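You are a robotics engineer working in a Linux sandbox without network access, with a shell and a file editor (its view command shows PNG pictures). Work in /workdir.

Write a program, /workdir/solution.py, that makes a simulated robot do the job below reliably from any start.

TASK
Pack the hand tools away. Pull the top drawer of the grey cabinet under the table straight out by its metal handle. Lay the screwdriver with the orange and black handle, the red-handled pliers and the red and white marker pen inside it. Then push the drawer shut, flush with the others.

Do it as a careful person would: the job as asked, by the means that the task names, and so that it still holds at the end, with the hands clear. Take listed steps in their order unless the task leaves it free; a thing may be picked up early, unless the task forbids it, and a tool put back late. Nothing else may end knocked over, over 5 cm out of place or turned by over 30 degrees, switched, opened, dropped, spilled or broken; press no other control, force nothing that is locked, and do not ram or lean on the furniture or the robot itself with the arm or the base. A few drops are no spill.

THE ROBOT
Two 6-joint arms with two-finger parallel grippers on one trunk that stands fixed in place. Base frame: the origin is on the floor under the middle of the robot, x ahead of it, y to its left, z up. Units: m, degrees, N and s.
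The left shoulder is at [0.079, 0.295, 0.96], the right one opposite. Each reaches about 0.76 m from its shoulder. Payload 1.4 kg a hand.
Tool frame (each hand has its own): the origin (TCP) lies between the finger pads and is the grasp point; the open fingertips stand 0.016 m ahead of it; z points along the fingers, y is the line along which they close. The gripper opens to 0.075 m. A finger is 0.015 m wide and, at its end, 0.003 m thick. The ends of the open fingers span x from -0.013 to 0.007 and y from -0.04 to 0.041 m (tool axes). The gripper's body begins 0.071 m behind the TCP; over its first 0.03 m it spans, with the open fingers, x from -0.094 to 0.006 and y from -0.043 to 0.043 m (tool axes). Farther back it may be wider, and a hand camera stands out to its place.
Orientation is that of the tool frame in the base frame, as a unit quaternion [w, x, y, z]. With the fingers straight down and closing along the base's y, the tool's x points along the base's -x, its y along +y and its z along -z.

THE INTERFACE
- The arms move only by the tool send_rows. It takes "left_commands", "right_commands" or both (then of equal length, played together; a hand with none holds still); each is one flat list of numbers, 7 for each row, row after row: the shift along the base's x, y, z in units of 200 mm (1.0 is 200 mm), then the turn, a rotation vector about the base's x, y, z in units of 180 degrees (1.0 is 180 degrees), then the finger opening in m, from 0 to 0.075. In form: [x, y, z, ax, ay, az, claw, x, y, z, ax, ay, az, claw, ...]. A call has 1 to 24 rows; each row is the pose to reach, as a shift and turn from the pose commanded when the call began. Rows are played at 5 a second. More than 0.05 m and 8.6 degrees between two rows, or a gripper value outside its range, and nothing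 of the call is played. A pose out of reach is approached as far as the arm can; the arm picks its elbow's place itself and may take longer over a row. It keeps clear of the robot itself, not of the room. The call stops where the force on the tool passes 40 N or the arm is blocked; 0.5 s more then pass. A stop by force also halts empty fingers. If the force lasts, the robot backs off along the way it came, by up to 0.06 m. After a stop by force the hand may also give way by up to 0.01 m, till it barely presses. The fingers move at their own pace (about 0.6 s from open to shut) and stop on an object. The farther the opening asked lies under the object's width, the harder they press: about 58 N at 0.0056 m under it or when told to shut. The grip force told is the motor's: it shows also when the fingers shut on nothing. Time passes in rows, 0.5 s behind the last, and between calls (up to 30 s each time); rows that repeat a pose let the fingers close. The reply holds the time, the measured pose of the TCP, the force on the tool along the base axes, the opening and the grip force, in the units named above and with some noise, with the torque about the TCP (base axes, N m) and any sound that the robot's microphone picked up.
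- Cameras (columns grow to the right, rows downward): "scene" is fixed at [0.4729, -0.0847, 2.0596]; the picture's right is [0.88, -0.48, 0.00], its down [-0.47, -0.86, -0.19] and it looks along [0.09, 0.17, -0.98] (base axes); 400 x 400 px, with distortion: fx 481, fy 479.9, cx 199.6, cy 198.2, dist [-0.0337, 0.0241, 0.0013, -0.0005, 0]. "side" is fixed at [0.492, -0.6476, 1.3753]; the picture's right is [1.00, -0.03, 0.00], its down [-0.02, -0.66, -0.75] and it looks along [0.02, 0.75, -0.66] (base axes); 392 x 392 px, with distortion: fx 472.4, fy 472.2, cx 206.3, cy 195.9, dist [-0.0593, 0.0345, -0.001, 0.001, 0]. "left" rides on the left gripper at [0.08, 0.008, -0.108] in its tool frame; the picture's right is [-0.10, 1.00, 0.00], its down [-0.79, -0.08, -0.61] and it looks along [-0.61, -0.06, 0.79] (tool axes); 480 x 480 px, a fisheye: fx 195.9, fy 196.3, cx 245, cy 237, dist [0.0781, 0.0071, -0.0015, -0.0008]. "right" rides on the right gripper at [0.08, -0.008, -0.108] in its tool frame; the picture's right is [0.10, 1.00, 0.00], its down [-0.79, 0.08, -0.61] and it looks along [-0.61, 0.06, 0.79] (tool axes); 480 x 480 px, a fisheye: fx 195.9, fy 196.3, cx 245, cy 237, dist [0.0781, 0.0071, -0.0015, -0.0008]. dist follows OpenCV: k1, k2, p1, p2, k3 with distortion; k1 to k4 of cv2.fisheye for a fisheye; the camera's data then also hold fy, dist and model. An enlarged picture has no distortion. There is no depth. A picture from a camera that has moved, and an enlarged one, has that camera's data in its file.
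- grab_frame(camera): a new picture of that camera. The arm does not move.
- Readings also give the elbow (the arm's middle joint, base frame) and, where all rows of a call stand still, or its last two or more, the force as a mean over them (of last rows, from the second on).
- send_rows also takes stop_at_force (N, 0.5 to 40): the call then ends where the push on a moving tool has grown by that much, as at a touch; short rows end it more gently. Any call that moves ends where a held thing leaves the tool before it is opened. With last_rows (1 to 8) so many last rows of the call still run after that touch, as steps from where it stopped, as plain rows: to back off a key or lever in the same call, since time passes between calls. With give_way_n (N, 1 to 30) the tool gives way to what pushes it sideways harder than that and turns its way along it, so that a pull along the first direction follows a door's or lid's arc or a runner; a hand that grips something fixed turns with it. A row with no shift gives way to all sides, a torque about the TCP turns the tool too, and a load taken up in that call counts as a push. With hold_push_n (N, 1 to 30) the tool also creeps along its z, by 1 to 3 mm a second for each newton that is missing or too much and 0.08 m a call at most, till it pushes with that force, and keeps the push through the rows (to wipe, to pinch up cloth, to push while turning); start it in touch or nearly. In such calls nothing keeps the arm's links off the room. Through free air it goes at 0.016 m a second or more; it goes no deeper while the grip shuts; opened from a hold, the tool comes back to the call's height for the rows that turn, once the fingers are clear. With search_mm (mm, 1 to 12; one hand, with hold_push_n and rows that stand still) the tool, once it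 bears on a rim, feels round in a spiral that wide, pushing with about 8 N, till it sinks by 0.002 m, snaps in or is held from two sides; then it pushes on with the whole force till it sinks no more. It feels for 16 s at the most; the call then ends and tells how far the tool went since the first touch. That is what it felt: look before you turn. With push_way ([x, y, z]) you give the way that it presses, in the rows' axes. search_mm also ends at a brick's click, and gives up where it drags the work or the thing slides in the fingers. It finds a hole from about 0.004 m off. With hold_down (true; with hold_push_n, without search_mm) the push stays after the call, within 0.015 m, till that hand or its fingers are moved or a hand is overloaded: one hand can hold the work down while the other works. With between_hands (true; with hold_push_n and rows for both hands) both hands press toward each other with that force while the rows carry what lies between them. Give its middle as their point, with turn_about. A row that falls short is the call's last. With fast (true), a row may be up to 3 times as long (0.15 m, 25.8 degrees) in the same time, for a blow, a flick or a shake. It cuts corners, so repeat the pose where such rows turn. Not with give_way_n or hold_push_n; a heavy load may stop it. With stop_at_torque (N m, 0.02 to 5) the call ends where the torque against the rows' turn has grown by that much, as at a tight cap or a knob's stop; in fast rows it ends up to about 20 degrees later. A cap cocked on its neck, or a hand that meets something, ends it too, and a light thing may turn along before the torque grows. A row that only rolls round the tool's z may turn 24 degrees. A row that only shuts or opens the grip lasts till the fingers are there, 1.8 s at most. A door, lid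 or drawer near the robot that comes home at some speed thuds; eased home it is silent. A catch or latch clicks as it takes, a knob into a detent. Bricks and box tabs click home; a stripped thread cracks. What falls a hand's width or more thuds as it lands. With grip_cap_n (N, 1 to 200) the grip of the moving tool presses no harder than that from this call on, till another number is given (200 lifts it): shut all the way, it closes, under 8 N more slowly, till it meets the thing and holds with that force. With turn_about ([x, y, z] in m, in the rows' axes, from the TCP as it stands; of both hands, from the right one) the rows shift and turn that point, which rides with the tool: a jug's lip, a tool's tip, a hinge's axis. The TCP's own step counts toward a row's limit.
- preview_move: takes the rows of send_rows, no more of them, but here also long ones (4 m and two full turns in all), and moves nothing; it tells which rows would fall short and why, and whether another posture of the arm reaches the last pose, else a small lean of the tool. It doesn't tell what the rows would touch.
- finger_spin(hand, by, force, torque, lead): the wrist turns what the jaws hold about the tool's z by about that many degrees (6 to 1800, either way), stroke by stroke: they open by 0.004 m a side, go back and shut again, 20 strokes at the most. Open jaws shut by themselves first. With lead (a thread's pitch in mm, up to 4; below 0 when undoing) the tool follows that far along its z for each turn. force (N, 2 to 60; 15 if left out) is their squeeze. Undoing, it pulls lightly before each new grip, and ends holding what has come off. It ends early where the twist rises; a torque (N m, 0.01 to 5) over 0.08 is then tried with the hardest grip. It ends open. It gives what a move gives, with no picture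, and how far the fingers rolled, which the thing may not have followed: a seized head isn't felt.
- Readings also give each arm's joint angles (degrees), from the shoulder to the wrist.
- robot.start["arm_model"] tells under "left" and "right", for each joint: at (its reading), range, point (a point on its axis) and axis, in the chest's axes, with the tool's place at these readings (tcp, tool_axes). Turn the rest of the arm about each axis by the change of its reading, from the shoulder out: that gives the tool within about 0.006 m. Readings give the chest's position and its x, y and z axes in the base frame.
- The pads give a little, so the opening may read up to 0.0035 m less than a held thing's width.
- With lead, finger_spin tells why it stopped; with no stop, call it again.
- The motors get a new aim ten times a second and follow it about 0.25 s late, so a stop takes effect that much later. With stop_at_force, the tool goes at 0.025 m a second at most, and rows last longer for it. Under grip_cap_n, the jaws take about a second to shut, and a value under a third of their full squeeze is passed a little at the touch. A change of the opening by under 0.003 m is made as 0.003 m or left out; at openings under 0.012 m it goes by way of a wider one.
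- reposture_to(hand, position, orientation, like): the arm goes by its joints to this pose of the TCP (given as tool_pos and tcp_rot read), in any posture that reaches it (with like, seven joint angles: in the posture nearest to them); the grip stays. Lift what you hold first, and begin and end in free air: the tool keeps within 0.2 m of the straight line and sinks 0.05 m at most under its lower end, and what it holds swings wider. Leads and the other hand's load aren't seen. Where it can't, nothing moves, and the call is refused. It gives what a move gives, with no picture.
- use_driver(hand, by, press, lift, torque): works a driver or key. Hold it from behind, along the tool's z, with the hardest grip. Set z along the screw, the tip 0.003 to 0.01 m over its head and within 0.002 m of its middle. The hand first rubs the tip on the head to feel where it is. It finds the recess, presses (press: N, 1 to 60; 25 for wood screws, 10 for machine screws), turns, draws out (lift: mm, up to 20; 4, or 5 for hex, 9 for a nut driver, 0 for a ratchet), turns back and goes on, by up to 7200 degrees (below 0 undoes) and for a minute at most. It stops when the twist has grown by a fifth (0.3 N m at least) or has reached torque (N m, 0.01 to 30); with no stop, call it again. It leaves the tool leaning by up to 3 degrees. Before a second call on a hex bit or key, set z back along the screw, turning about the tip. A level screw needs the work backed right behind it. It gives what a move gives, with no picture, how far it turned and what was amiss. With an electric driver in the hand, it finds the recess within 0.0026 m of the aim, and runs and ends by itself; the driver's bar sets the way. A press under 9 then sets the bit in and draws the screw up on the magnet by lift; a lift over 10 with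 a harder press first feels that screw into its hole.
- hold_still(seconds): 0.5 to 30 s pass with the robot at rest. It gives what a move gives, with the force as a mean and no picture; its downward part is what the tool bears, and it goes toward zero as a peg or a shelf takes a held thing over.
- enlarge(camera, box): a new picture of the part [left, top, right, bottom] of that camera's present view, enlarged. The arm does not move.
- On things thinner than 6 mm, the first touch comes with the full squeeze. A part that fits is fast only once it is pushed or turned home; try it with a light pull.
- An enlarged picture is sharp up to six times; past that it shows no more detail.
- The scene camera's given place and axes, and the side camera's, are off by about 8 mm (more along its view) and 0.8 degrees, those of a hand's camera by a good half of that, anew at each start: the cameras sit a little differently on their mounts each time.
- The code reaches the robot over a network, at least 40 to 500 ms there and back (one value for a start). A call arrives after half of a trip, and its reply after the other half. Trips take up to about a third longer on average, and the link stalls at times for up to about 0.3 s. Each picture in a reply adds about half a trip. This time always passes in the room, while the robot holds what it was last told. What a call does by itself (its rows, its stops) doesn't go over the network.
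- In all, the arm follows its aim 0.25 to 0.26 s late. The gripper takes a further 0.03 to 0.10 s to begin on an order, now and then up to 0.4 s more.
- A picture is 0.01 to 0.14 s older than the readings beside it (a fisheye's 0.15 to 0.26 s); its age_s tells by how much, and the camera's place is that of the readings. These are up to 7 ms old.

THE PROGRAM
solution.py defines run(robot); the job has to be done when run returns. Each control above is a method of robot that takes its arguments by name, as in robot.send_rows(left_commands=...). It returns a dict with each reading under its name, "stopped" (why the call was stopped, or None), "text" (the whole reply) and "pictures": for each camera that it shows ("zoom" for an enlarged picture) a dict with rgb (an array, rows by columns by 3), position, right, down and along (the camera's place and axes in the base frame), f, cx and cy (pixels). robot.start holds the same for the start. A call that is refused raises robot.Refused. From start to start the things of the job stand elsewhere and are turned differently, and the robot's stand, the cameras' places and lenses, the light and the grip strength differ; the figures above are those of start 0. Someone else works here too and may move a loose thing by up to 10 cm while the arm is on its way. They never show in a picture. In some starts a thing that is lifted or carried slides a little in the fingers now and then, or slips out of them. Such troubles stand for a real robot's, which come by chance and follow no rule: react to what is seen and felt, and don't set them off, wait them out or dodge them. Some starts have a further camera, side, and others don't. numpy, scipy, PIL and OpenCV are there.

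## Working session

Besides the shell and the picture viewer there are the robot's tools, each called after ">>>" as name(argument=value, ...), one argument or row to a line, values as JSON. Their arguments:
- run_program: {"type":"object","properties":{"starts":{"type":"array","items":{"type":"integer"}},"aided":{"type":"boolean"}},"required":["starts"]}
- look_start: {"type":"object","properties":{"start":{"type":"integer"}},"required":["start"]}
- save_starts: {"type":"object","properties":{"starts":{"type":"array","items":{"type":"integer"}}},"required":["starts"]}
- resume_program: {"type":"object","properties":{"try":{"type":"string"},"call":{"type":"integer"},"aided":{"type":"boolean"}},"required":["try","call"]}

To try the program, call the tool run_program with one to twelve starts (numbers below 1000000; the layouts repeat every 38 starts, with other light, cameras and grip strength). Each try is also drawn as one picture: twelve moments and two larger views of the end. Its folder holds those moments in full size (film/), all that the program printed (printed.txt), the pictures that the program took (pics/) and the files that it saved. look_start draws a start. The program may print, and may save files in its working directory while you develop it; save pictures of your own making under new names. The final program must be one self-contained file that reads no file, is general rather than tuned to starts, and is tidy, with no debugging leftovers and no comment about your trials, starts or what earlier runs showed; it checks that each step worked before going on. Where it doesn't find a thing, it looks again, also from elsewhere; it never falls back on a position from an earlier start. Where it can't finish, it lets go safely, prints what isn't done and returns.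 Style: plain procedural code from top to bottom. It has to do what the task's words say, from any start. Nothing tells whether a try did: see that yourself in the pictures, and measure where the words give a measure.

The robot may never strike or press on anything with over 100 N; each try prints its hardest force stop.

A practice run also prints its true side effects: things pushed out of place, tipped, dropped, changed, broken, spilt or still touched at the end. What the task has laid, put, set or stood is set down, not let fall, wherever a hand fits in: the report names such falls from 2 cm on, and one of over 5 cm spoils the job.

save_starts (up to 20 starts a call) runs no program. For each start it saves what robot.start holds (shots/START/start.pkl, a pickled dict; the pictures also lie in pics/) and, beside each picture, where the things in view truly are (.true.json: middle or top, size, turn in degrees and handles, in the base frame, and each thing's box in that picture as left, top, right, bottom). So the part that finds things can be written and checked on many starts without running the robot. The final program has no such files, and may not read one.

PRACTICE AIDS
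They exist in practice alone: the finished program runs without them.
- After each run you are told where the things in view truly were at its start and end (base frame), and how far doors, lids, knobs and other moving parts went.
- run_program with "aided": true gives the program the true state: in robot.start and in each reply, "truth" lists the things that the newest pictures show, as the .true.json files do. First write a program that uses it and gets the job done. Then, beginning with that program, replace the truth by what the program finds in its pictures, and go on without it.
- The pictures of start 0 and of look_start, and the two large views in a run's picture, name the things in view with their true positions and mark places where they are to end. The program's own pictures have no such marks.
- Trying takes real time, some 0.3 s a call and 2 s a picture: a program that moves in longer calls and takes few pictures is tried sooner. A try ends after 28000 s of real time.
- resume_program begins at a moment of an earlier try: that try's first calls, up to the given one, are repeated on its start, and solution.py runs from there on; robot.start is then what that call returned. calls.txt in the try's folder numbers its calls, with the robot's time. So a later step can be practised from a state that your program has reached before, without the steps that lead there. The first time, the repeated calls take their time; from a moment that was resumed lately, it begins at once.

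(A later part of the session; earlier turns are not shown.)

View /workdir/exp/check433.png

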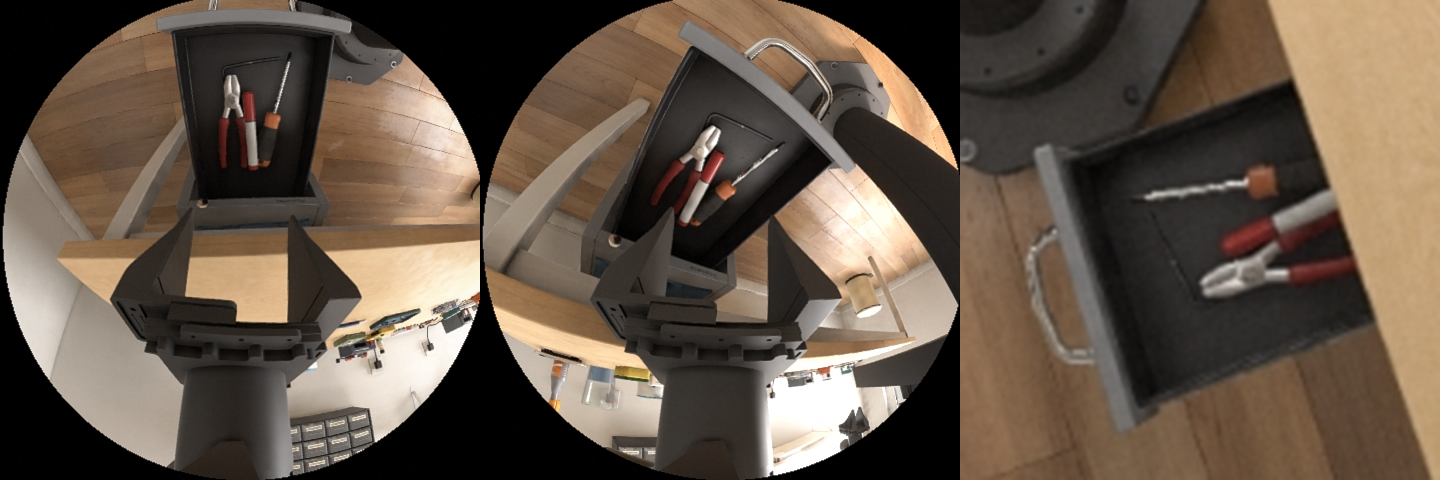

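>>> run_program(
  starts=[440,441,442,443,444,445,446,447,448,449,450,451],
)

```text
start 440: the program ran to its end; ended at 379 s after 190 calls; force stops 0; side effects: none; picture: runs/063_start440/film.png
truly, at the start (base frame, m): top drawer middle [0.515, 0.203, 0.537], slid to 0.0 (shut 0.0, open 0.315); cross screwdriver middle [0.327, 0.253, 0.775], turned -163.0 degrees; pliers middle [0.58, 0.57, 0.768], turned -128.0 degrees; marker pen middle [0.648, 0.197, 0.769], turned -157.0 degrees; parts brush middle [0.488, 0.474, 0.768], turned -37.0 degrees; sponge middle [0.629, 0.361, 0.776]; rear wheelset middle [0.384, 0.66, 0.769], turned -70.0 degrees; scorched armature middle [0.33, 0.658, 0.768], turned -53.0 degrees; parts tray middle [0.35, 0.675, 0.767], turned -45.0 degrees; split tyre middle [0.311, 0.686, 0.767], turned -45.0 degrees; motor armature middle [0.359, 0.696, 0.768], turned -25.0 degrees; armature tester button middle [0.525, 0.694, 0.787], slid to -0.0 (shut 0.0, open 0.003); chipped motor magnet middle [0.331, 0.72, 0.768], turned -45.0 degrees; armature tester middle [0.537, 0.735, 0.775], turned -45.0 degrees; cleaner start button middle [0.703, 0.626, 0.807], slid to -0.0 (shut 0.0, open 0.003)
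truly, at the end (base frame, m): top drawer middle [0.515, 0.203, 0.537], slid to -0.0 (shut 0.0, open 0.315); cross screwdriver middle [0.592, 0.231, 0.531], turned 44.0 degrees; pliers middle [0.538, 0.287, 0.523], turned -140.0 degrees; marker pen middle [0.539, 0.23, 0.525], turned 31.0 degrees; scorched armature middle [0.33, 0.658, 0.768], turned -53.0 degrees; parts box latch middle [0.138, 0.845, 0.782], turned to 13.0 degrees (shut 0.0, open 110.0); parts tray middle [0.35, 0.675, 0.767], turned -45.0 degrees; rear wheelset middle [0.384, 0.66, 0.769], turned -70.0 degrees; parts box lid middle [0.164, 0.869, 0.786], turned to 6.8 degrees (shut 0.0, open 172.0); slot car chassis middle [0.178, 0.863, 0.771], turned -45.0 degrees; parts box middle [0.164, 0.867, 0.77], turned -45.0 degrees; parts brush middle [0.488, 0.474, 0.768], turned -37.0 degrees; gauss meter middle [0.438, 0.834, 0.772], turned -45.0 degrees
truly, parts that move: top drawer slides from 0 (shut) to 315 (open) mm: 0 at the start, 0 to 296.7 on the way, -0 at the end; armature tester button slides from 0 (shut) to 3 (open) mm: -0 at the start, -0 to -0 on the way, -0 at the end; cleaner start button slides from 0 (shut) to 3 (open) mm: -0 at the start, -0 to -0 on the way, -0 at the end; parts box latch turns from 0 (shut) to 110 (open) degrees: 13 at the start, 13 to 13 on the way, 13 at the end; parts box lid turns from 0 (shut) to 172 (open) degrees: 6.8 at the start, 6.8 to 6.8 on the way, 6.8 at the end; gauss meter button slides from 0 (shut) to 3 (open) mm: -0 at the start, -0 to -0 on the way, -0 at the end; second drawer slides from 0 (shut) to 315 (open) mm: 0 at the start, 0 to 0 on the way, 0 at the end; third drawer slides from 0 (shut) to 315 (open) mm: 0 at the start, 0 to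 0 on the way, 0 at the end
The three tools are in the drawer, and it is shut.

start 441: the program ran to its end; ended at 430 s after 236 calls; force stops 0; side effects: none; picture: runs/063_start441/film.png
truly, at the start (base frame, m): top drawer middle [0.585, 0.062, 0.537], slid to 0.0 (shut 0.0, open 0.315); cross screwdriver middle [0.457, 0.243, 0.775], turned -11.0 degrees; pliers middle [0.656, 0.422, 0.768], turned -26.0 degrees; marker pen middle [0.655, -0.016, 0.769], turned 106.0 degrees; parts brush middle [0.559, 0.332, 0.768], turned -37.0 degrees
truly, at the end (base frame, m): top drawer middle [0.585, 0.062, 0.537], slid to -0.0 (shut 0.0, open 0.315); cross screwdriver middle [0.614, 0.138, 0.531], turned 39.0 degrees; pliers middle [0.619, 0.049, 0.524], turned -113.0 degrees; marker pen middle [0.671, 0.133, 0.523], turned -119.0 degrees; parts box latch middle [0.209, 0.704, 0.782], turned to 13.0 degrees (shut 0.0, open 110.0); parts box lid middle [0.235, 0.727, 0.786], turned to 6.8 degrees (shut 0.0, open 172.0); parts box middle [0.235, 0.726, 0.77], turned -45.0 degrees; slot car chassis middle [0.248, 0.722, 0.771], turned -45.0 degrees; slot car chassis middle [0.256, 0.728, 0.771], turned -45.0 degrees; slot car chassis middle [0.263, 0.735, 0.771], turned -45.0 degrees; speed controller middle [0.042, 0.919, 0.779], turned -45.0 degrees; parts tray middle [0.421, 0.534, 0.767], turned -45.0 degrees; rear wheelset middle [0.454, 0.519, 0.769], turned -70.0 degrees
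truly, parts that move: top drawer slides from 0 (shut) to 315 (open) mm: 0 at the start, 0 to 294.6 on the way, -0 at the end; parts box latch turns from 0 (shut) to 110 (open) degrees: 13 at the start, 13 to 13 on the way, 13 at the end; parts box lid turns from 0 (shut) to 172 (open) degrees: 6.8 at the start, 6.8 to 6.8 on the way, 6.8 at the end; second drawer slides from 0 (shut) to 315 (open) mm: 0 at the start, 0 to 0 on the way, 0 at the end; third drawer slides from 0 (shut) to 315 (open) mm: 0 at the start, 0 to 0 on the way, 0 at the end; armature tester button slides from 0 (shut) to 3 (open) mm: -0 at the start, -0 to -0 on the way, -0 at the end; cleaner start button slides from 0 (shut) to 3 (open) mm: -0 at the start, -0 to -0 on the way, -0 at the end; fourth drawer slides from 0 (shut) to 315 (open) mm: 0 at the start, 0 to 0 on the way, 0 at the end
The three tools are in the drawer, and it is shut.

start 442: the program ran to its end; ended at 384 s after 182 calls; force stops 0; side effects: none; picture: runs/063_start442/film.png
truly, at the start (base frame, m): top drawer middle [0.585, 0.133, 0.537], slid to 0.0 (shut 0.0, open 0.315); cross screwdriver middle [0.338, 0.311, 0.775], turned 135.0 degrees; pliers middle [0.718, 0.476, 0.768], turned -46.0 degrees; marker pen middle [0.672, 0.112, 0.769], turned 46.0 degrees; parts brush middle [0.558, 0.403, 0.768], turned -37.0 degrees
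truly, at the end (base frame, m): top drawer middle [0.585, 0.133, 0.537], slid to -0.0 (shut 0.0, open 0.315); cross screwdriver middle [0.606, 0.207, 0.531], turned 43.0 degrees; pliers middle [0.645, 0.11, 0.523], turned -128.0 degrees; marker pen middle [0.653, 0.2, 0.525], turned 43.0 degrees; parts box lid middle [0.235, 0.798, 0.786], turned to 6.8 degrees (shut 0.0, open 172.0); scorched armature middle [0.401, 0.588, 0.768], turned -53.0 degrees; parts tray middle [0.42, 0.605, 0.767], turned -45.0 degrees; rear wheelset middle [0.454, 0.59, 0.769], turned -70.0 degrees; speed controller middle [0.042, 0.99, 0.779], turned -45.0 degrees
truly, parts that move: top drawer slides from 0 (shut) to 315 (open) mm: 0 at the start, 0 to 292.3 on the way, -0 at the end; parts box lid turns from 0 (shut) to 172 (open) degrees: 6.8 at the start, 6.8 to 6.8 on the way, 6.8 at the end; second drawer slides from 0 (shut) to 315 (open) mm: 0 at the start, 0 to 0 on the way, 0 at the end; third drawer slides from 0 (shut) to 315 (open) mm: 0 at the start, 0 to 0 on the way, 0 at the end; armature tester button slides from 0 (shut) to 3 (open) mm: -0 at the start, -0 to -0 on the way, -0 at the end; fourth drawer slides from 0 (shut) to 315 (open) mm: 0 at the start, 0 to 0 on the way, 0 at the end; cleaner start button slides from 0 (shut) to 3 (open) mm: -0 at the start, -0 to -0 on the way, -0 at the end; parts box latch turns from 0 (shut) to 110 (open) degrees: 13 at the start, 13 to 13 on the way, 13 at the end
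The three tools are in the drawer, and it is shut.

start 443: the program ran to its end; ended at 427 s after 196 calls; force stops 0; side effects: none; picture: runs/063_start443/film.png
truly, at the start (base frame, m): top drawer middle [0.585, 0.133, 0.537], slid to 0.0 (shut 0.0, open 0.315); cross screwdriver middle [0.401, 0.334, 0.775], turned -22.0 degrees; pliers middle [0.7, 0.498, 0.768], turned 136.0 degrees; marker pen middle [0.61, 0.18, 0.769], turned 97.0 degrees; parts brush middle [0.559, 0.403, 0.768], turned -37.0 degrees
truly, at the end (base frame, m): top drawer middle [0.585, 0.133, 0.537], slid to -0.0 (shut 0.0, open 0.315); cross screwdriver middle [0.602, 0.206, 0.531], turned 43.0 degrees; pliers middle [0.669, 0.128, 0.524], turned 59.0 degrees; marker pen middle [0.61, 0.152, 0.525], turned 53.0 degrees; parts box latch middle [0.209, 0.774, 0.782], turned to 13.0 degrees (shut 0.0, open 110.0); parts box lid middle [0.235, 0.798, 0.786], turned to 6.8 degrees (shut 0.0, open 172.0); parts box middle [0.235, 0.797, 0.77], turned -45.0 degrees; parts tray middle [0.421, 0.605, 0.767], turned -45.0 degrees; motor armature middle [0.43, 0.625, 0.768], turned -25.0 degrees; rear wheelset middle [0.454, 0.589, 0.769], turned -70.0 degrees
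truly, parts that move: top drawer slides from 0 (shut) to 315 (open) mm: 0 at the start, 0 to 293.7 on the way, -0 at the end; parts box latch turns from 0 (shut) to 110 (open) degrees: 13 at the start, 13 to 13 on the way, 13 at the end; parts box lid turns from 0 (shut) to 172 (open) degrees: 6.8 at the start, 6.8 to 6.8 on the way, 6.8 at the end; second drawer slides from 0 (shut) to 315 (open) mm: 0 at the start, 0 to 0 on the way, 0 at the end; third drawer slides from 0 (shut) to 315 (open) mm: 0 at the start, 0 to 0 on the way, 0 at the end; armature tester button slides from 0 (shut) to 3 (open) mm: -0 at the start, -0 to -0 on the way, -0 at the end; gauss meter button slides from 0 (shut) to 3 (open) mm: -0 at the start, -0 to -0 on the way, -0 at the end; fourth drawer slides from 0 (shut) to 315 (open) mm: 0 at the start, 0 to 0 on the way, 0 at the end
The three tools are in the drawer, and it is shut.

start 444: the program ran to its end; ended at 517 s after 258 calls; force stops 0; side effects: none; picture: runs/063_start444/film.png
truly, at the start (base frame, m): top drawer middle [0.621, 0.097, 0.537], slid to 0.0 (shut 0.0, open 0.315); cross screwdriver middle [0.469, 0.233, 0.775], turned -167.0 degrees; pliers middle [0.748, 0.436, 0.768], turned -41.0 degrees; marker pen middle [0.692, 0.022, 0.769], turned -71.0 degrees; parts brush middle [0.594, 0.368, 0.768], turned -37.0 degrees
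truly, at the end (base frame, m): top drawer middle [0.62, 0.097, 0.537], slid to 0.0002 (shut 0.0, open 0.315); cross screwdriver middle [0.642, 0.183, 0.531], turned 61.0 degrees; pliers middle [0.69, 0.127, 0.523], turned 62.0 degrees; marker pen middle [0.667, 0.171, 0.526], turned 59.0 degrees; parts box latch middle [0.244, 0.739, 0.782], turned to 13.0 degrees (shut 0.0, open 110.0); parts box lid middle [0.27, 0.763, 0.786], turned to 6.8 degrees (shut 0.0, open 172.0); parts box middle [0.27, 0.761, 0.77], turned -45.0 degrees; slot car chassis middle [0.284, 0.757, 0.771], turned -45.0 degrees; slot car chassis middle [0.292, 0.764, 0.771], turned -45.0 degrees; slot car chassis middle [0.298, 0.771, 0.771], turned -45.0 degrees; parts tray middle [0.456, 0.569, 0.767], turned -45.0 degrees; speed controller middle [0.078, 0.955, 0.779], turned -45.0 degrees; rear wheelset middle [0.49, 0.554, 0.769], turned -70.0 degrees; controller lead middle [0.15, 0.971, 0.765]
truly, parts that move: top drawer slides from 0 (shut) to 315 (open) mm: 0 at the start, 0 to 293.1 on the way, 0.2 at the end; parts box latch turns from 0 (shut) to 110 (open) degrees: 13 at the start, 13 to 13 on the way, 13 at the end; parts box lid turns from 0 (shut) to 172 (open) degrees: 6.8 at the start, 6.8 to 6.8 on the way, 6.8 at the end; throttle plunger slides from 0 (shut) to 13 (open) mm: -0 at the start, -0 to -0 on the way, -0 at the end; second drawer slides from 0 (shut) to 315 (open) mm: 0 at the start, 0 to 0 on the way, 0 at the end; third drawer slides from 0 (shut) to 315 (open) mm: 0 at the start, 0 to 0 on the way, 0 at the end; fourth drawer slides from 0 (shut) to 315 (open) mm: 0 at the start, 0 to 0 on the way, 0 at the end; armature tester button slides from 0 (shut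) to 3 (open) mm: -0 at the start, -0 to -0 on the way, -0 at the end
The three tools are in the drawer, and it is shut.

start 445: the program ran to its end; ended at 374 s after 188 calls; force stops 0; side effects: none; picture: runs/063_start445/film.png
truly, at the start (base frame, m): top drawer middle [0.621, 0.168, 0.537], slid to 0.0 (shut 0.0, open 0.315); cross screwdriver middle [0.34, 0.33, 0.775], turned 30.0 degrees; pliers middle [0.624, 0.519, 0.768], turned 131.0 degrees; marker pen middle [0.699, 0.094, 0.769], turned 131.0 degrees; parts brush middle [0.594, 0.439, 0.768], turned -37.0 degrees; sponge middle [0.735, 0.326, 0.776]; cleaning rag middle [0.646, 0.192, 0.623], its own corners [[0.487, 0.183, 0.623], [0.648, 0.036, 0.624], [0.797, 0.198, 0.623], [0.636, 0.345, 0.624]], 100% lying open; scorched armature middle [0.436, 0.623, 0.768], turned -53.0 degrees; rear wheelset middle [0.489, 0.625, 0.769], turned -70.0 degrees
truly, at the end (base frame, m): top drawer middle [0.621, 0.168, 0.537], slid to 0.0 (shut 0.0, open 0.315); cross screwdriver middle [0.638, 0.25, 0.531], turned 43.0 degrees; pliers middle [0.684, 0.16, 0.523], turned 46.0 degrees; marker pen middle [0.706, 0.247, 0.523], turned -153.0 degrees; parts tray middle [0.456, 0.64, 0.767], turned -45.0 degrees; rear wheelset middle [0.489, 0.625, 0.769], turned -70.0 degrees
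truly, parts that move: top drawer slides from 0 (shut) to 315 (open) mm: 0 at the start, 0 to 306.3 on the way, 0 at the end; second drawer slides from 0 (shut) to 315 (open) mm: 0 at the start, 0 to 0 on the way, 0 at the end; third drawer slides from 0 (shut) to 315 (open) mm: 0 at the start, 0 to 0 on the way, 0 at the end; fourth drawer slides from 0 (shut) to 315 (open) mm: 0 at the start, 0 to 0 on the way, 0 at the end; fifth drawer slides from 0 (shut) to 315 (open) mm: 0 at the start, 0 to 0 on the way, 0 at the end; parts box latch turns from 0 (shut) to 110 (open) degrees: 13 at the start, 13 to 13 on the way, 13 at the end; parts box lid turns from 0 (shut) to 172 (open) degrees: 6.8 at the start, 6.8 to 6.8 on the way, 6.8 at the end; armature tester button slides from 0 (shut) to 3 (open) mm: -0 at the start, -0 to -0 on the way, -0 at the end
The three tools are in the drawer, and it is shut.

start 446: the program ran to its end; ended at 380 s after 187 calls; force stops 0; side effects: none; picture: runs/063_start446/film.png
truly, at the start (base frame, m): top drawer middle [0.585, 0.062, 0.537], slid to 0.0 (shut 0.0, open 0.315); cross screwdriver middle [0.298, 0.214, 0.775], turned -75.0 degrees; pliers middle [0.682, 0.398, 0.768], turned 117.0 degrees; marker pen middle [0.554, 0.093, 0.769], turned -42.0 degrees; parts brush middle [0.559, 0.332, 0.768], turned -37.0 degrees; scorched armature middle [0.401, 0.517, 0.768], turned -53.0 degrees; rear wheelset middle [0.454, 0.519, 0.769], turned -70.0 degrees; split tyre middle [0.382, 0.544, 0.767], turned -45.0 degrees; parts tray middle [0.421, 0.534, 0.767], turned -45.0 degrees
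truly, at the end (base frame, m): top drawer middle [0.585, 0.062, 0.537], slid to -0.0 (shut 0.0, open 0.315); cross screwdriver middle [0.618, 0.136, 0.531], turned 39.0 degrees; pliers middle [0.685, 0.053, 0.523], turned 45.0 degrees; marker pen middle [0.668, 0.118, 0.526], turned 33.0 degrees; parts box lid middle [0.235, 0.727, 0.786], turned to 6.8 degrees (shut 0.0, open 172.0); split tyre middle [0.382, 0.544, 0.767], turned -45.0 degrees; scorched armature middle [0.401, 0.517, 0.768], turned -53.0 degrees; parts tray middle [0.421, 0.534, 0.767], turned -45.0 degrees; motor armature middle [0.43, 0.555, 0.768], turned -25.0 degrees; throttle plunger middle [0.037, 0.914, 0.81], slid to -0.0 (shut 0.0, open 0.013); rear wheelset middle [0.454, 0.519, 0.769], turned -70.0 degrees; speed controller middle [0.042, 0.919, 0.779], turned -45.0 degrees; controller lead middle [0.115, 0.936, 0.765]; gauss meter middle [0.509, 0.693, 0.772], turned -45.0 degrees
truly, parts that move: top drawer slides from 0 (shut) to 315 (open) mm: 0 at the start, 0 to 290.2 on the way, -0 at the end; parts box latch turns from 0 (shut) to 110 (open) degrees: 13 at the start, 13 to 13 on the way, 13 at the end; parts box lid turns from 0 (shut) to 172 (open) degrees: 6.8 at the start, 6.8 to 6.8 on the way, 6.8 at the end; second drawer slides from 0 (shut) to 315 (open) mm: 0 at the start, 0 to 0 on the way, 0 at the end; third drawer slides from 0 (shut) to 315 (open) mm: 0 at the start, 0 to 0 on the way, 0 at the end; armature tester button slides from 0 (shut) to 3 (open) mm: -0 at the start, -0 to -0 on the way, -0 at the end; bench scale tare button slides from 0 (shut) to 2 (open) mm: -0 at the start, -0 to -0 on the way, -0 at the end; fourth drawer slides from 0 (shut) to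 315 (open) mm: 0 at the start, 0 to 0 on the way, 0 at the end
The three tools are in the drawer, and it is shut.

start 447: the program ran to its end; ended at 400 s after 192 calls; force stops 0; side effects: none; picture: runs/063_start447/film.png
truly, at the start (base frame, m): top drawer middle [0.585, 0.203, 0.537], slid to 0.0 (shut 0.0, open 0.315); cross screwdriver middle [0.334, 0.398, 0.775], turned -99.0 degrees; pliers middle [0.684, 0.533, 0.768], turned -47.0 degrees; marker pen middle [0.689, 0.197, 0.769], turned -103.0 degrees; parts brush middle [0.559, 0.474, 0.768], turned -37.0 degrees; sponge middle [0.7, 0.361, 0.776]
truly, at the end (base frame, m): top drawer middle [0.585, 0.203, 0.537], slid to -0.0 (shut 0.0, open 0.315); cross screwdriver middle [0.607, 0.266, 0.53], turned 48.0 degrees; pliers middle [0.64, 0.185, 0.523], turned -124.0 degrees; marker pen middle [0.712, 0.314, 0.523], turned -64.0 degrees; parts box latch middle [0.209, 0.845, 0.782], turned to 13.0 degrees (shut 0.0, open 110.0); parts box lid middle [0.235, 0.869, 0.786], turned to 6.8 degrees (shut 0.0, open 172.0); scorched armature middle [0.401, 0.658, 0.768], turned -53.0 degrees; slot car chassis middle [0.248, 0.863, 0.771], turned -45.0 degrees; parts box middle [0.235, 0.867, 0.77], turned -45.0 degrees; slot car chassis middle [0.256, 0.87, 0.771], turned -45.0 degrees; slot car chassis middle [0.263, 0.877, 0.771], turned -45.0 degrees; parts tray middle [0.421, 0.675, 0.767], turned -45.0 degrees; rear wheelset middle [0.454, 0.66, 0.769], turned -70.0 degrees
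truly, parts that move: top drawer slides from 0 (shut) to 315 (open) mm: 0 at the start, 0 to 292.4 on the way, -0 at the end; parts box latch turns from 0 (shut) to 110 (open) degrees: 13 at the start, 13 to 13 on the way, 13 at the end; parts box lid turns from 0 (shut) to 172 (open) degrees: 6.8 at the start, 6.8 to 6.8 on the way, 6.8 at the end; second drawer slides from 0 (shut) to 315 (open) mm: 0 at the start, 0 to 0 on the way, 0 at the end; third drawer slides from 0 (shut) to 315 (open) mm: 0 at the start, 0 to 0 on the way, 0 at the end; fourth drawer slides from 0 (shut) to 315 (open) mm: 0 at the start, 0 to 0 on the way, 0 at the end; armature tester button slides from 0 (shut) to 3 (open) mm: -0 at the start, -0 to -0 on the way, -0 at the end; gauss meter button slides from 0 (shut) to 3 (open) mm: -0 at the start, -0 to -0 on the way, -0 at the end
The three tools are in the drawer, and it is shut.

start 448: the program ran to its end; ended at 611 s after 289 calls; force stops 0; side effects: none; picture: runs/063_start448/film.png
truly, at the start (base frame, m): top drawer middle [0.621, 0.168, 0.537], slid to 0.0 (shut 0.0, open 0.315); cross screwdriver middle [0.348, 0.412, 0.775], turned -108.0 degrees; pliers middle [0.722, 0.521, 0.768], turned -1.0 degrees; marker pen middle [0.652, 0.135, 0.769], turned -76.0 degrees; parts brush middle [0.594, 0.439, 0.768], turned -37.0 degrees; scorched armature middle [0.436, 0.623, 0.768], turned -53.0 degrees
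truly, at the end (base frame, m): top drawer middle [0.621, 0.168, 0.537], slid to -0.0 (shut 0.0, open 0.315); cross screwdriver middle [0.64, 0.241, 0.531], turned 46.0 degrees; pliers middle [0.692, 0.185, 0.523], turned 47.0 degrees; marker pen middle [0.667, 0.232, 0.525], turned -132.0 degrees; parts box latch middle [0.244, 0.81, 0.782], turned to 13.0 degrees (shut 0.0, open 110.0); parts box lid middle [0.27, 0.834, 0.786], turned to 6.8 degrees (shut 0.0, open 172.0); motor bulkhead middle [0.244, 0.838, 0.766], turned 39.0 degrees; motor end bell middle [0.237, 0.847, 0.773], turned -42.0 degrees; brush holder middle [0.312, 0.801, 0.769], turned -45.0 degrees; parts box middle [0.27, 0.832, 0.77], turned -45.0 degrees; slot car chassis middle [0.283, 0.828, 0.771], turned -45.0 degrees; front axle middle [0.251, 0.86, 0.776], turned -38.0 degrees; slot car chassis middle [0.291, 0.835, 0.771], turned -45.0 degrees; body clip middle [0.319, 0.815, 0.769], turned -45.0 degrees; rear axle middle [0.248, 0.873, 0.773], turned -58.0 degrees; slot car chassis middle [0.298, 0.842, 0.771], turned -45.0 degrees
truly, parts that move: top drawer slides from 0 (shut) to 315 (open) mm: 0 at the start, 0 to 293 on the way, -0 at the end; parts box latch turns from 0 (shut) to 110 (open) degrees: 13 at the start, 13 to 13 on the way, 13 at the end; parts box lid turns from 0 (shut) to 172 (open) degrees: 6.8 at the start, 6.8 to 6.8 on the way, 6.8 at the end; second drawer slides from 0 (shut) to 315 (open) mm: 0 at the start, 0 to 0 on the way, 0 at the end; third drawer slides from 0 (shut) to 315 (open) mm: 0 at the start, 0 to 0 on the way, 0 at the end; fourth drawer slides from 0 (shut) to 315 (open) mm: 0 at the start, 0 to 0 on the way, 0 at the end; armature tester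 button slides from 0 (shut) to 3 (open) mm: -0 at the start, -0 to -0 on the way, -0 at the end; gauss meter button slides from 0 (shut) to 3 (open) mm: -0 at the start, -0 to -0 on the way, -0 at the end
The three tools are in the drawer, and it is shut.

start 449: the program ran to its end; ended at 427 s after 211 calls; force stops 0; side effects: none; picture: runs/063_start449/film.png
truly, at the start (base frame, m): top drawer middle [0.585, 0.133, 0.537], slid to 0.0 (shut 0.0, open 0.315); cross screwdriver middle [0.233, 0.357, 0.775], turned 96.0 degrees; pliers middle [0.642, 0.507, 0.768], turned 54.0 degrees; marker pen middle [0.566, 0.199, 0.769], turned 163.0 degrees; parts brush middle [0.558, 0.403, 0.768], turned -37.0 degrees; sponge middle [0.7, 0.29, 0.776]; scorched armature middle [0.401, 0.588, 0.768], turned -53.0 degrees; rear wheelset middle [0.454, 0.59, 0.769], turned -70.0 degrees; cleaning rag middle [0.611, 0.156, 0.623], its own corners [[0.452, 0.148, 0.623], [0.613, 0.001, 0.624], [0.762, 0.162, 0.623], [0.601, 0.309, 0.624]], 100% lying open; parts tray middle [0.42, 0.605, 0.767], turned -45.0 degrees; split tyre middle [0.382, 0.615, 0.767], turned -45.0 degrees; motor armature middle [0.429, 0.626, 0.768], turned -25.0 degrees; chipped motor magnet middle [0.401, 0.649, 0.768], turned -45.0 degrees
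truly, at the end (base frame, m): top drawer middle [0.585, 0.133, 0.537], slid to -0.0 (shut 0.0, open 0.315); cross screwdriver middle [0.615, 0.215, 0.531], turned 34.0 degrees; pliers middle [0.675, 0.144, 0.523], turned 28.0 degrees; marker pen middle [0.649, 0.202, 0.524], turned -152.0 degrees; parts box latch middle [0.208, 0.774, 0.782], turned to 13.0 degrees (shut 0.0, open 110.0); parts box lid middle [0.235, 0.798, 0.786], turned to 6.8 degrees (shut 0.0, open 172.0); motor end bell middle [0.202, 0.812, 0.773], turned -42.0 degrees; slot car chassis middle [0.248, 0.793, 0.771], turned -45.0 degrees; parts box middle [0.235, 0.797, 0.77], turned -45.0 degrees; slot car chassis middle [0.256, 0.799, 0.771], turned -45.0 degrees; slot car chassis middle [0.263, 0.806, 0.771], turned -45.0 degrees; parts tray middle [0.42, 0.605, 0.767], turned -45.0 degrees; rear wheelset middle [0.454, 0.59, 0.769], turned -70.0 degrees; gauss meter button middle [0.494, 0.725, 0.787], slid to -0.0 (shut 0.0, open 0.003)
truly, parts that move: top drawer slides from 0 (shut) to 315 (open) mm: 0 at the start, 0 to 288 on the way, -0 at the end; parts box latch turns from 0 (shut) to 110 (open) degrees: 13 at the start, 13 to 13 on the way, 13 at the end; parts box lid turns from 0 (shut) to 172 (open) degrees: 6.8 at the start, 6.8 to 6.8 on the way, 6.8 at the end; second drawer slides from 0 (shut) to 315 (open) mm: 0 at the start, 0 to 0 on the way, 0 at the end; third drawer slides from 0 (shut) to 315 (open) mm: 0 at the start, 0 to 0 on the way, 0 at the end; fourth drawer slides from 0 (shut) to 315 (open) mm: 0 at the start, 0 to 0 on the way, 0 at the end; armature tester button slides from 0 (shut) to 3 (open) mm: -0 at the start, -0 to -0 on the way, -0 at the end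; gauss meter button slides from 0 (shut) to 3 (open) mm: -0 at the start, -0 to -0 on the way, -0 at the end
Trouble: the screwdriver slipped out of the fingers.
The three tools are in the drawer, and it is shut.

start 450: the program ran to its end; ended at 387 s after 189 calls; force stops 0; side effects: none; picture: runs/063_start450/film.png
truly, at the start (base frame, m): top drawer middle [0.585, 0.133, 0.537], slid to 0.0 (shut 0.0, open 0.315); cross screwdriver middle [0.444, 0.344, 0.775], turned 127.0 degrees; pliers middle [0.617, 0.537, 0.768], turned 51.0 degrees; marker pen middle [0.716, 0.122, 0.769], turned 1.0 degrees; parts brush middle [0.558, 0.403, 0.768], turned -37.0 degrees
truly, at the end (base frame, m): top drawer middle [0.585, 0.133, 0.537], slid to -0.0 (shut 0.0, open 0.315); cross screwdriver middle [0.613, 0.201, 0.531], turned 48.0 degrees; pliers middle [0.679, 0.128, 0.523], turned 28.0 degrees; marker pen middle [0.654, 0.18, 0.525], turned 31.0 degrees; parts box lid middle [0.235, 0.798, 0.786], turned to 6.8 degrees (shut 0.0, open 172.0); parts box middle [0.235, 0.797, 0.77], turned -45.0 degrees; parts tray middle [0.42, 0.605, 0.767], turned -45.0 degrees; rear wheelset middle [0.454, 0.59, 0.769], turned -70.0 degrees; gauss meter button middle [0.494, 0.725, 0.787], slid to -0.0 (shut 0.0, open 0.003); throttle plunger middle [0.036, 0.984, 0.81], slid to -0.0 (shut 0.0, open 0.013)
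truly, parts that move: top drawer slides from 0 (shut) to 315 (open) mm: 0 at the start, 0 to 289.7 on the way, -0 at the end; parts box lid turns from 0 (shut) to 172 (open) degrees: 6.8 at the start, 6.8 to 6.8 on the way, 6.8 at the end; second drawer slides from 0 (shut) to 315 (open) mm: 0 at the start, 0 to 0 on the way, 0 at the end; third drawer slides from 0 (shut) to 315 (open) mm: 0 at the start, 0 to 0 on the way, 0 at the end; armature tester button slides from 0 (shut) to 3 (open) mm: -0 at the start, -0 to -0 on the way, -0 at the end; cleaner start button slides from 0 (shut) to 3 (open) mm: -0 at the start, -0 to -0 on the way, -0 at the end; bench scale tare button slides from 0 (shut) to 2 (open) mm: -0 at the start, -0 to -0 on the way, -0 at the end; gauss meter button slides from 0 (shut) to 3 (open) mm: -0 at the start, -0 to -0 on the way, -0 at the end
The three tools are in the drawer, and it is shut.

start 451: the program ran to its end; ended at 366 s after 182 calls; force stops 0; side effects: none; picture: runs/063_start451/film.png
truly, at the start (base frame, m): top drawer middle [0.585, 0.203, 0.537], slid to 0.0 (shut 0.0, open 0.315); cross screwdriver middle [0.421, 0.365, 0.775], turned 105.0 degrees; pliers middle [0.646, 0.572, 0.768], turned -113.0 degrees; marker pen middle [0.499, 0.247, 0.769], turned 48.0 degrees; parts brush middle [0.559, 0.474, 0.768], turned -37.0 degrees; scorched armature middle [0.401, 0.658, 0.768], turned -53.0 degrees
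truly, at the end (base frame, m): top drawer middle [0.585, 0.203, 0.537], slid to -0.0 (shut 0.0, open 0.315); cross screwdriver middle [0.589, 0.284, 0.531], turned 46.0 degrees; pliers middle [0.643, 0.223, 0.523], turned -147.0 degrees; marker pen middle [0.634, 0.273, 0.525], turned 46.0 degrees; parts box latch middle [0.209, 0.845, 0.782], turned to 13.0 degrees (shut 0.0, open 110.0); parts box lid middle [0.235, 0.869, 0.786], turned to 6.8 degrees (shut 0.0, open 172.0); brush holder middle [0.277, 0.837, 0.769], turned -45.0 degrees; slot car chassis middle [0.248, 0.863, 0.771], turned -45.0 degrees; parts box middle [0.235, 0.867, 0.77], turned -45.0 degrees; body clip middle [0.284, 0.85, 0.769], turned -45.0 degrees; slot car chassis middle [0.256, 0.87, 0.771], turned -45.0 degrees; parts tray middle [0.421, 0.675, 0.767], turned -45.0 degrees; slot car chassis middle [0.263, 0.877, 0.771], turned -45.0 degrees; rear wheelset middle [0.454, 0.66, 0.769], turned -70.0 degrees
truly, parts that move: top drawer slides from 0 (shut) to 315 (open) mm: 0 at the start, 0 to 284.7 on the way, -0 at the end; parts box latch turns from 0 (shut) to 110 (open) degrees: 13 at the start, 13 to 13 on the way, 13 at the end; parts box lid turns from 0 (shut) to 172 (open) degrees: 6.8 at the start, 6.8 to 6.8 on the way, 6.8 at the end; second drawer slides from 0 (shut) to 315 (open) mm: 0 at the start, 0 to 0 on the way, 0 at the end; third drawer slides from 0 (shut) to 315 (open) mm: 0 at the start, 0 to 0 on the way, 0 at the end; fourth drawer slides from 0 (shut) to 315 (open) mm: 0 at the start, 0 to 0 on the way, 0 at the end; armature tester button slides from 0 (shut) to 3 (open) mm: -0 at the start, -0 to -0 on the way, -0 at the end; bench scale tare button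 slides from 0 (shut) to 2 (open) mm: -0 at the start, -0 to -0 on the way, -0 at the end
The three tools are in the drawer, and it is shut.
```

```bash
cd /workdir && md5sum solution.py final_v6.py runs/063_start451/solution.py; grep -H Trouble runs/06[23]_*/printed.txt
```

```text
ef0310ae77d3283c6d99722e1957482a  solution.py
ef0310ae77d3283c6d99722e1957482a  final_v6.py
ef0310ae77d3283c6d99722e1957482a  runs/063_start451/solution.py
runs/062_start428/printed.txt:Trouble: the screwdriver slipped out of the fingers.
runs/062_start430/printed.txt:Trouble: the marker slipped out of the fingers.
runs/063_start449/printed.txt:Trouble: the screwdriver slipped out of the fingers.
```

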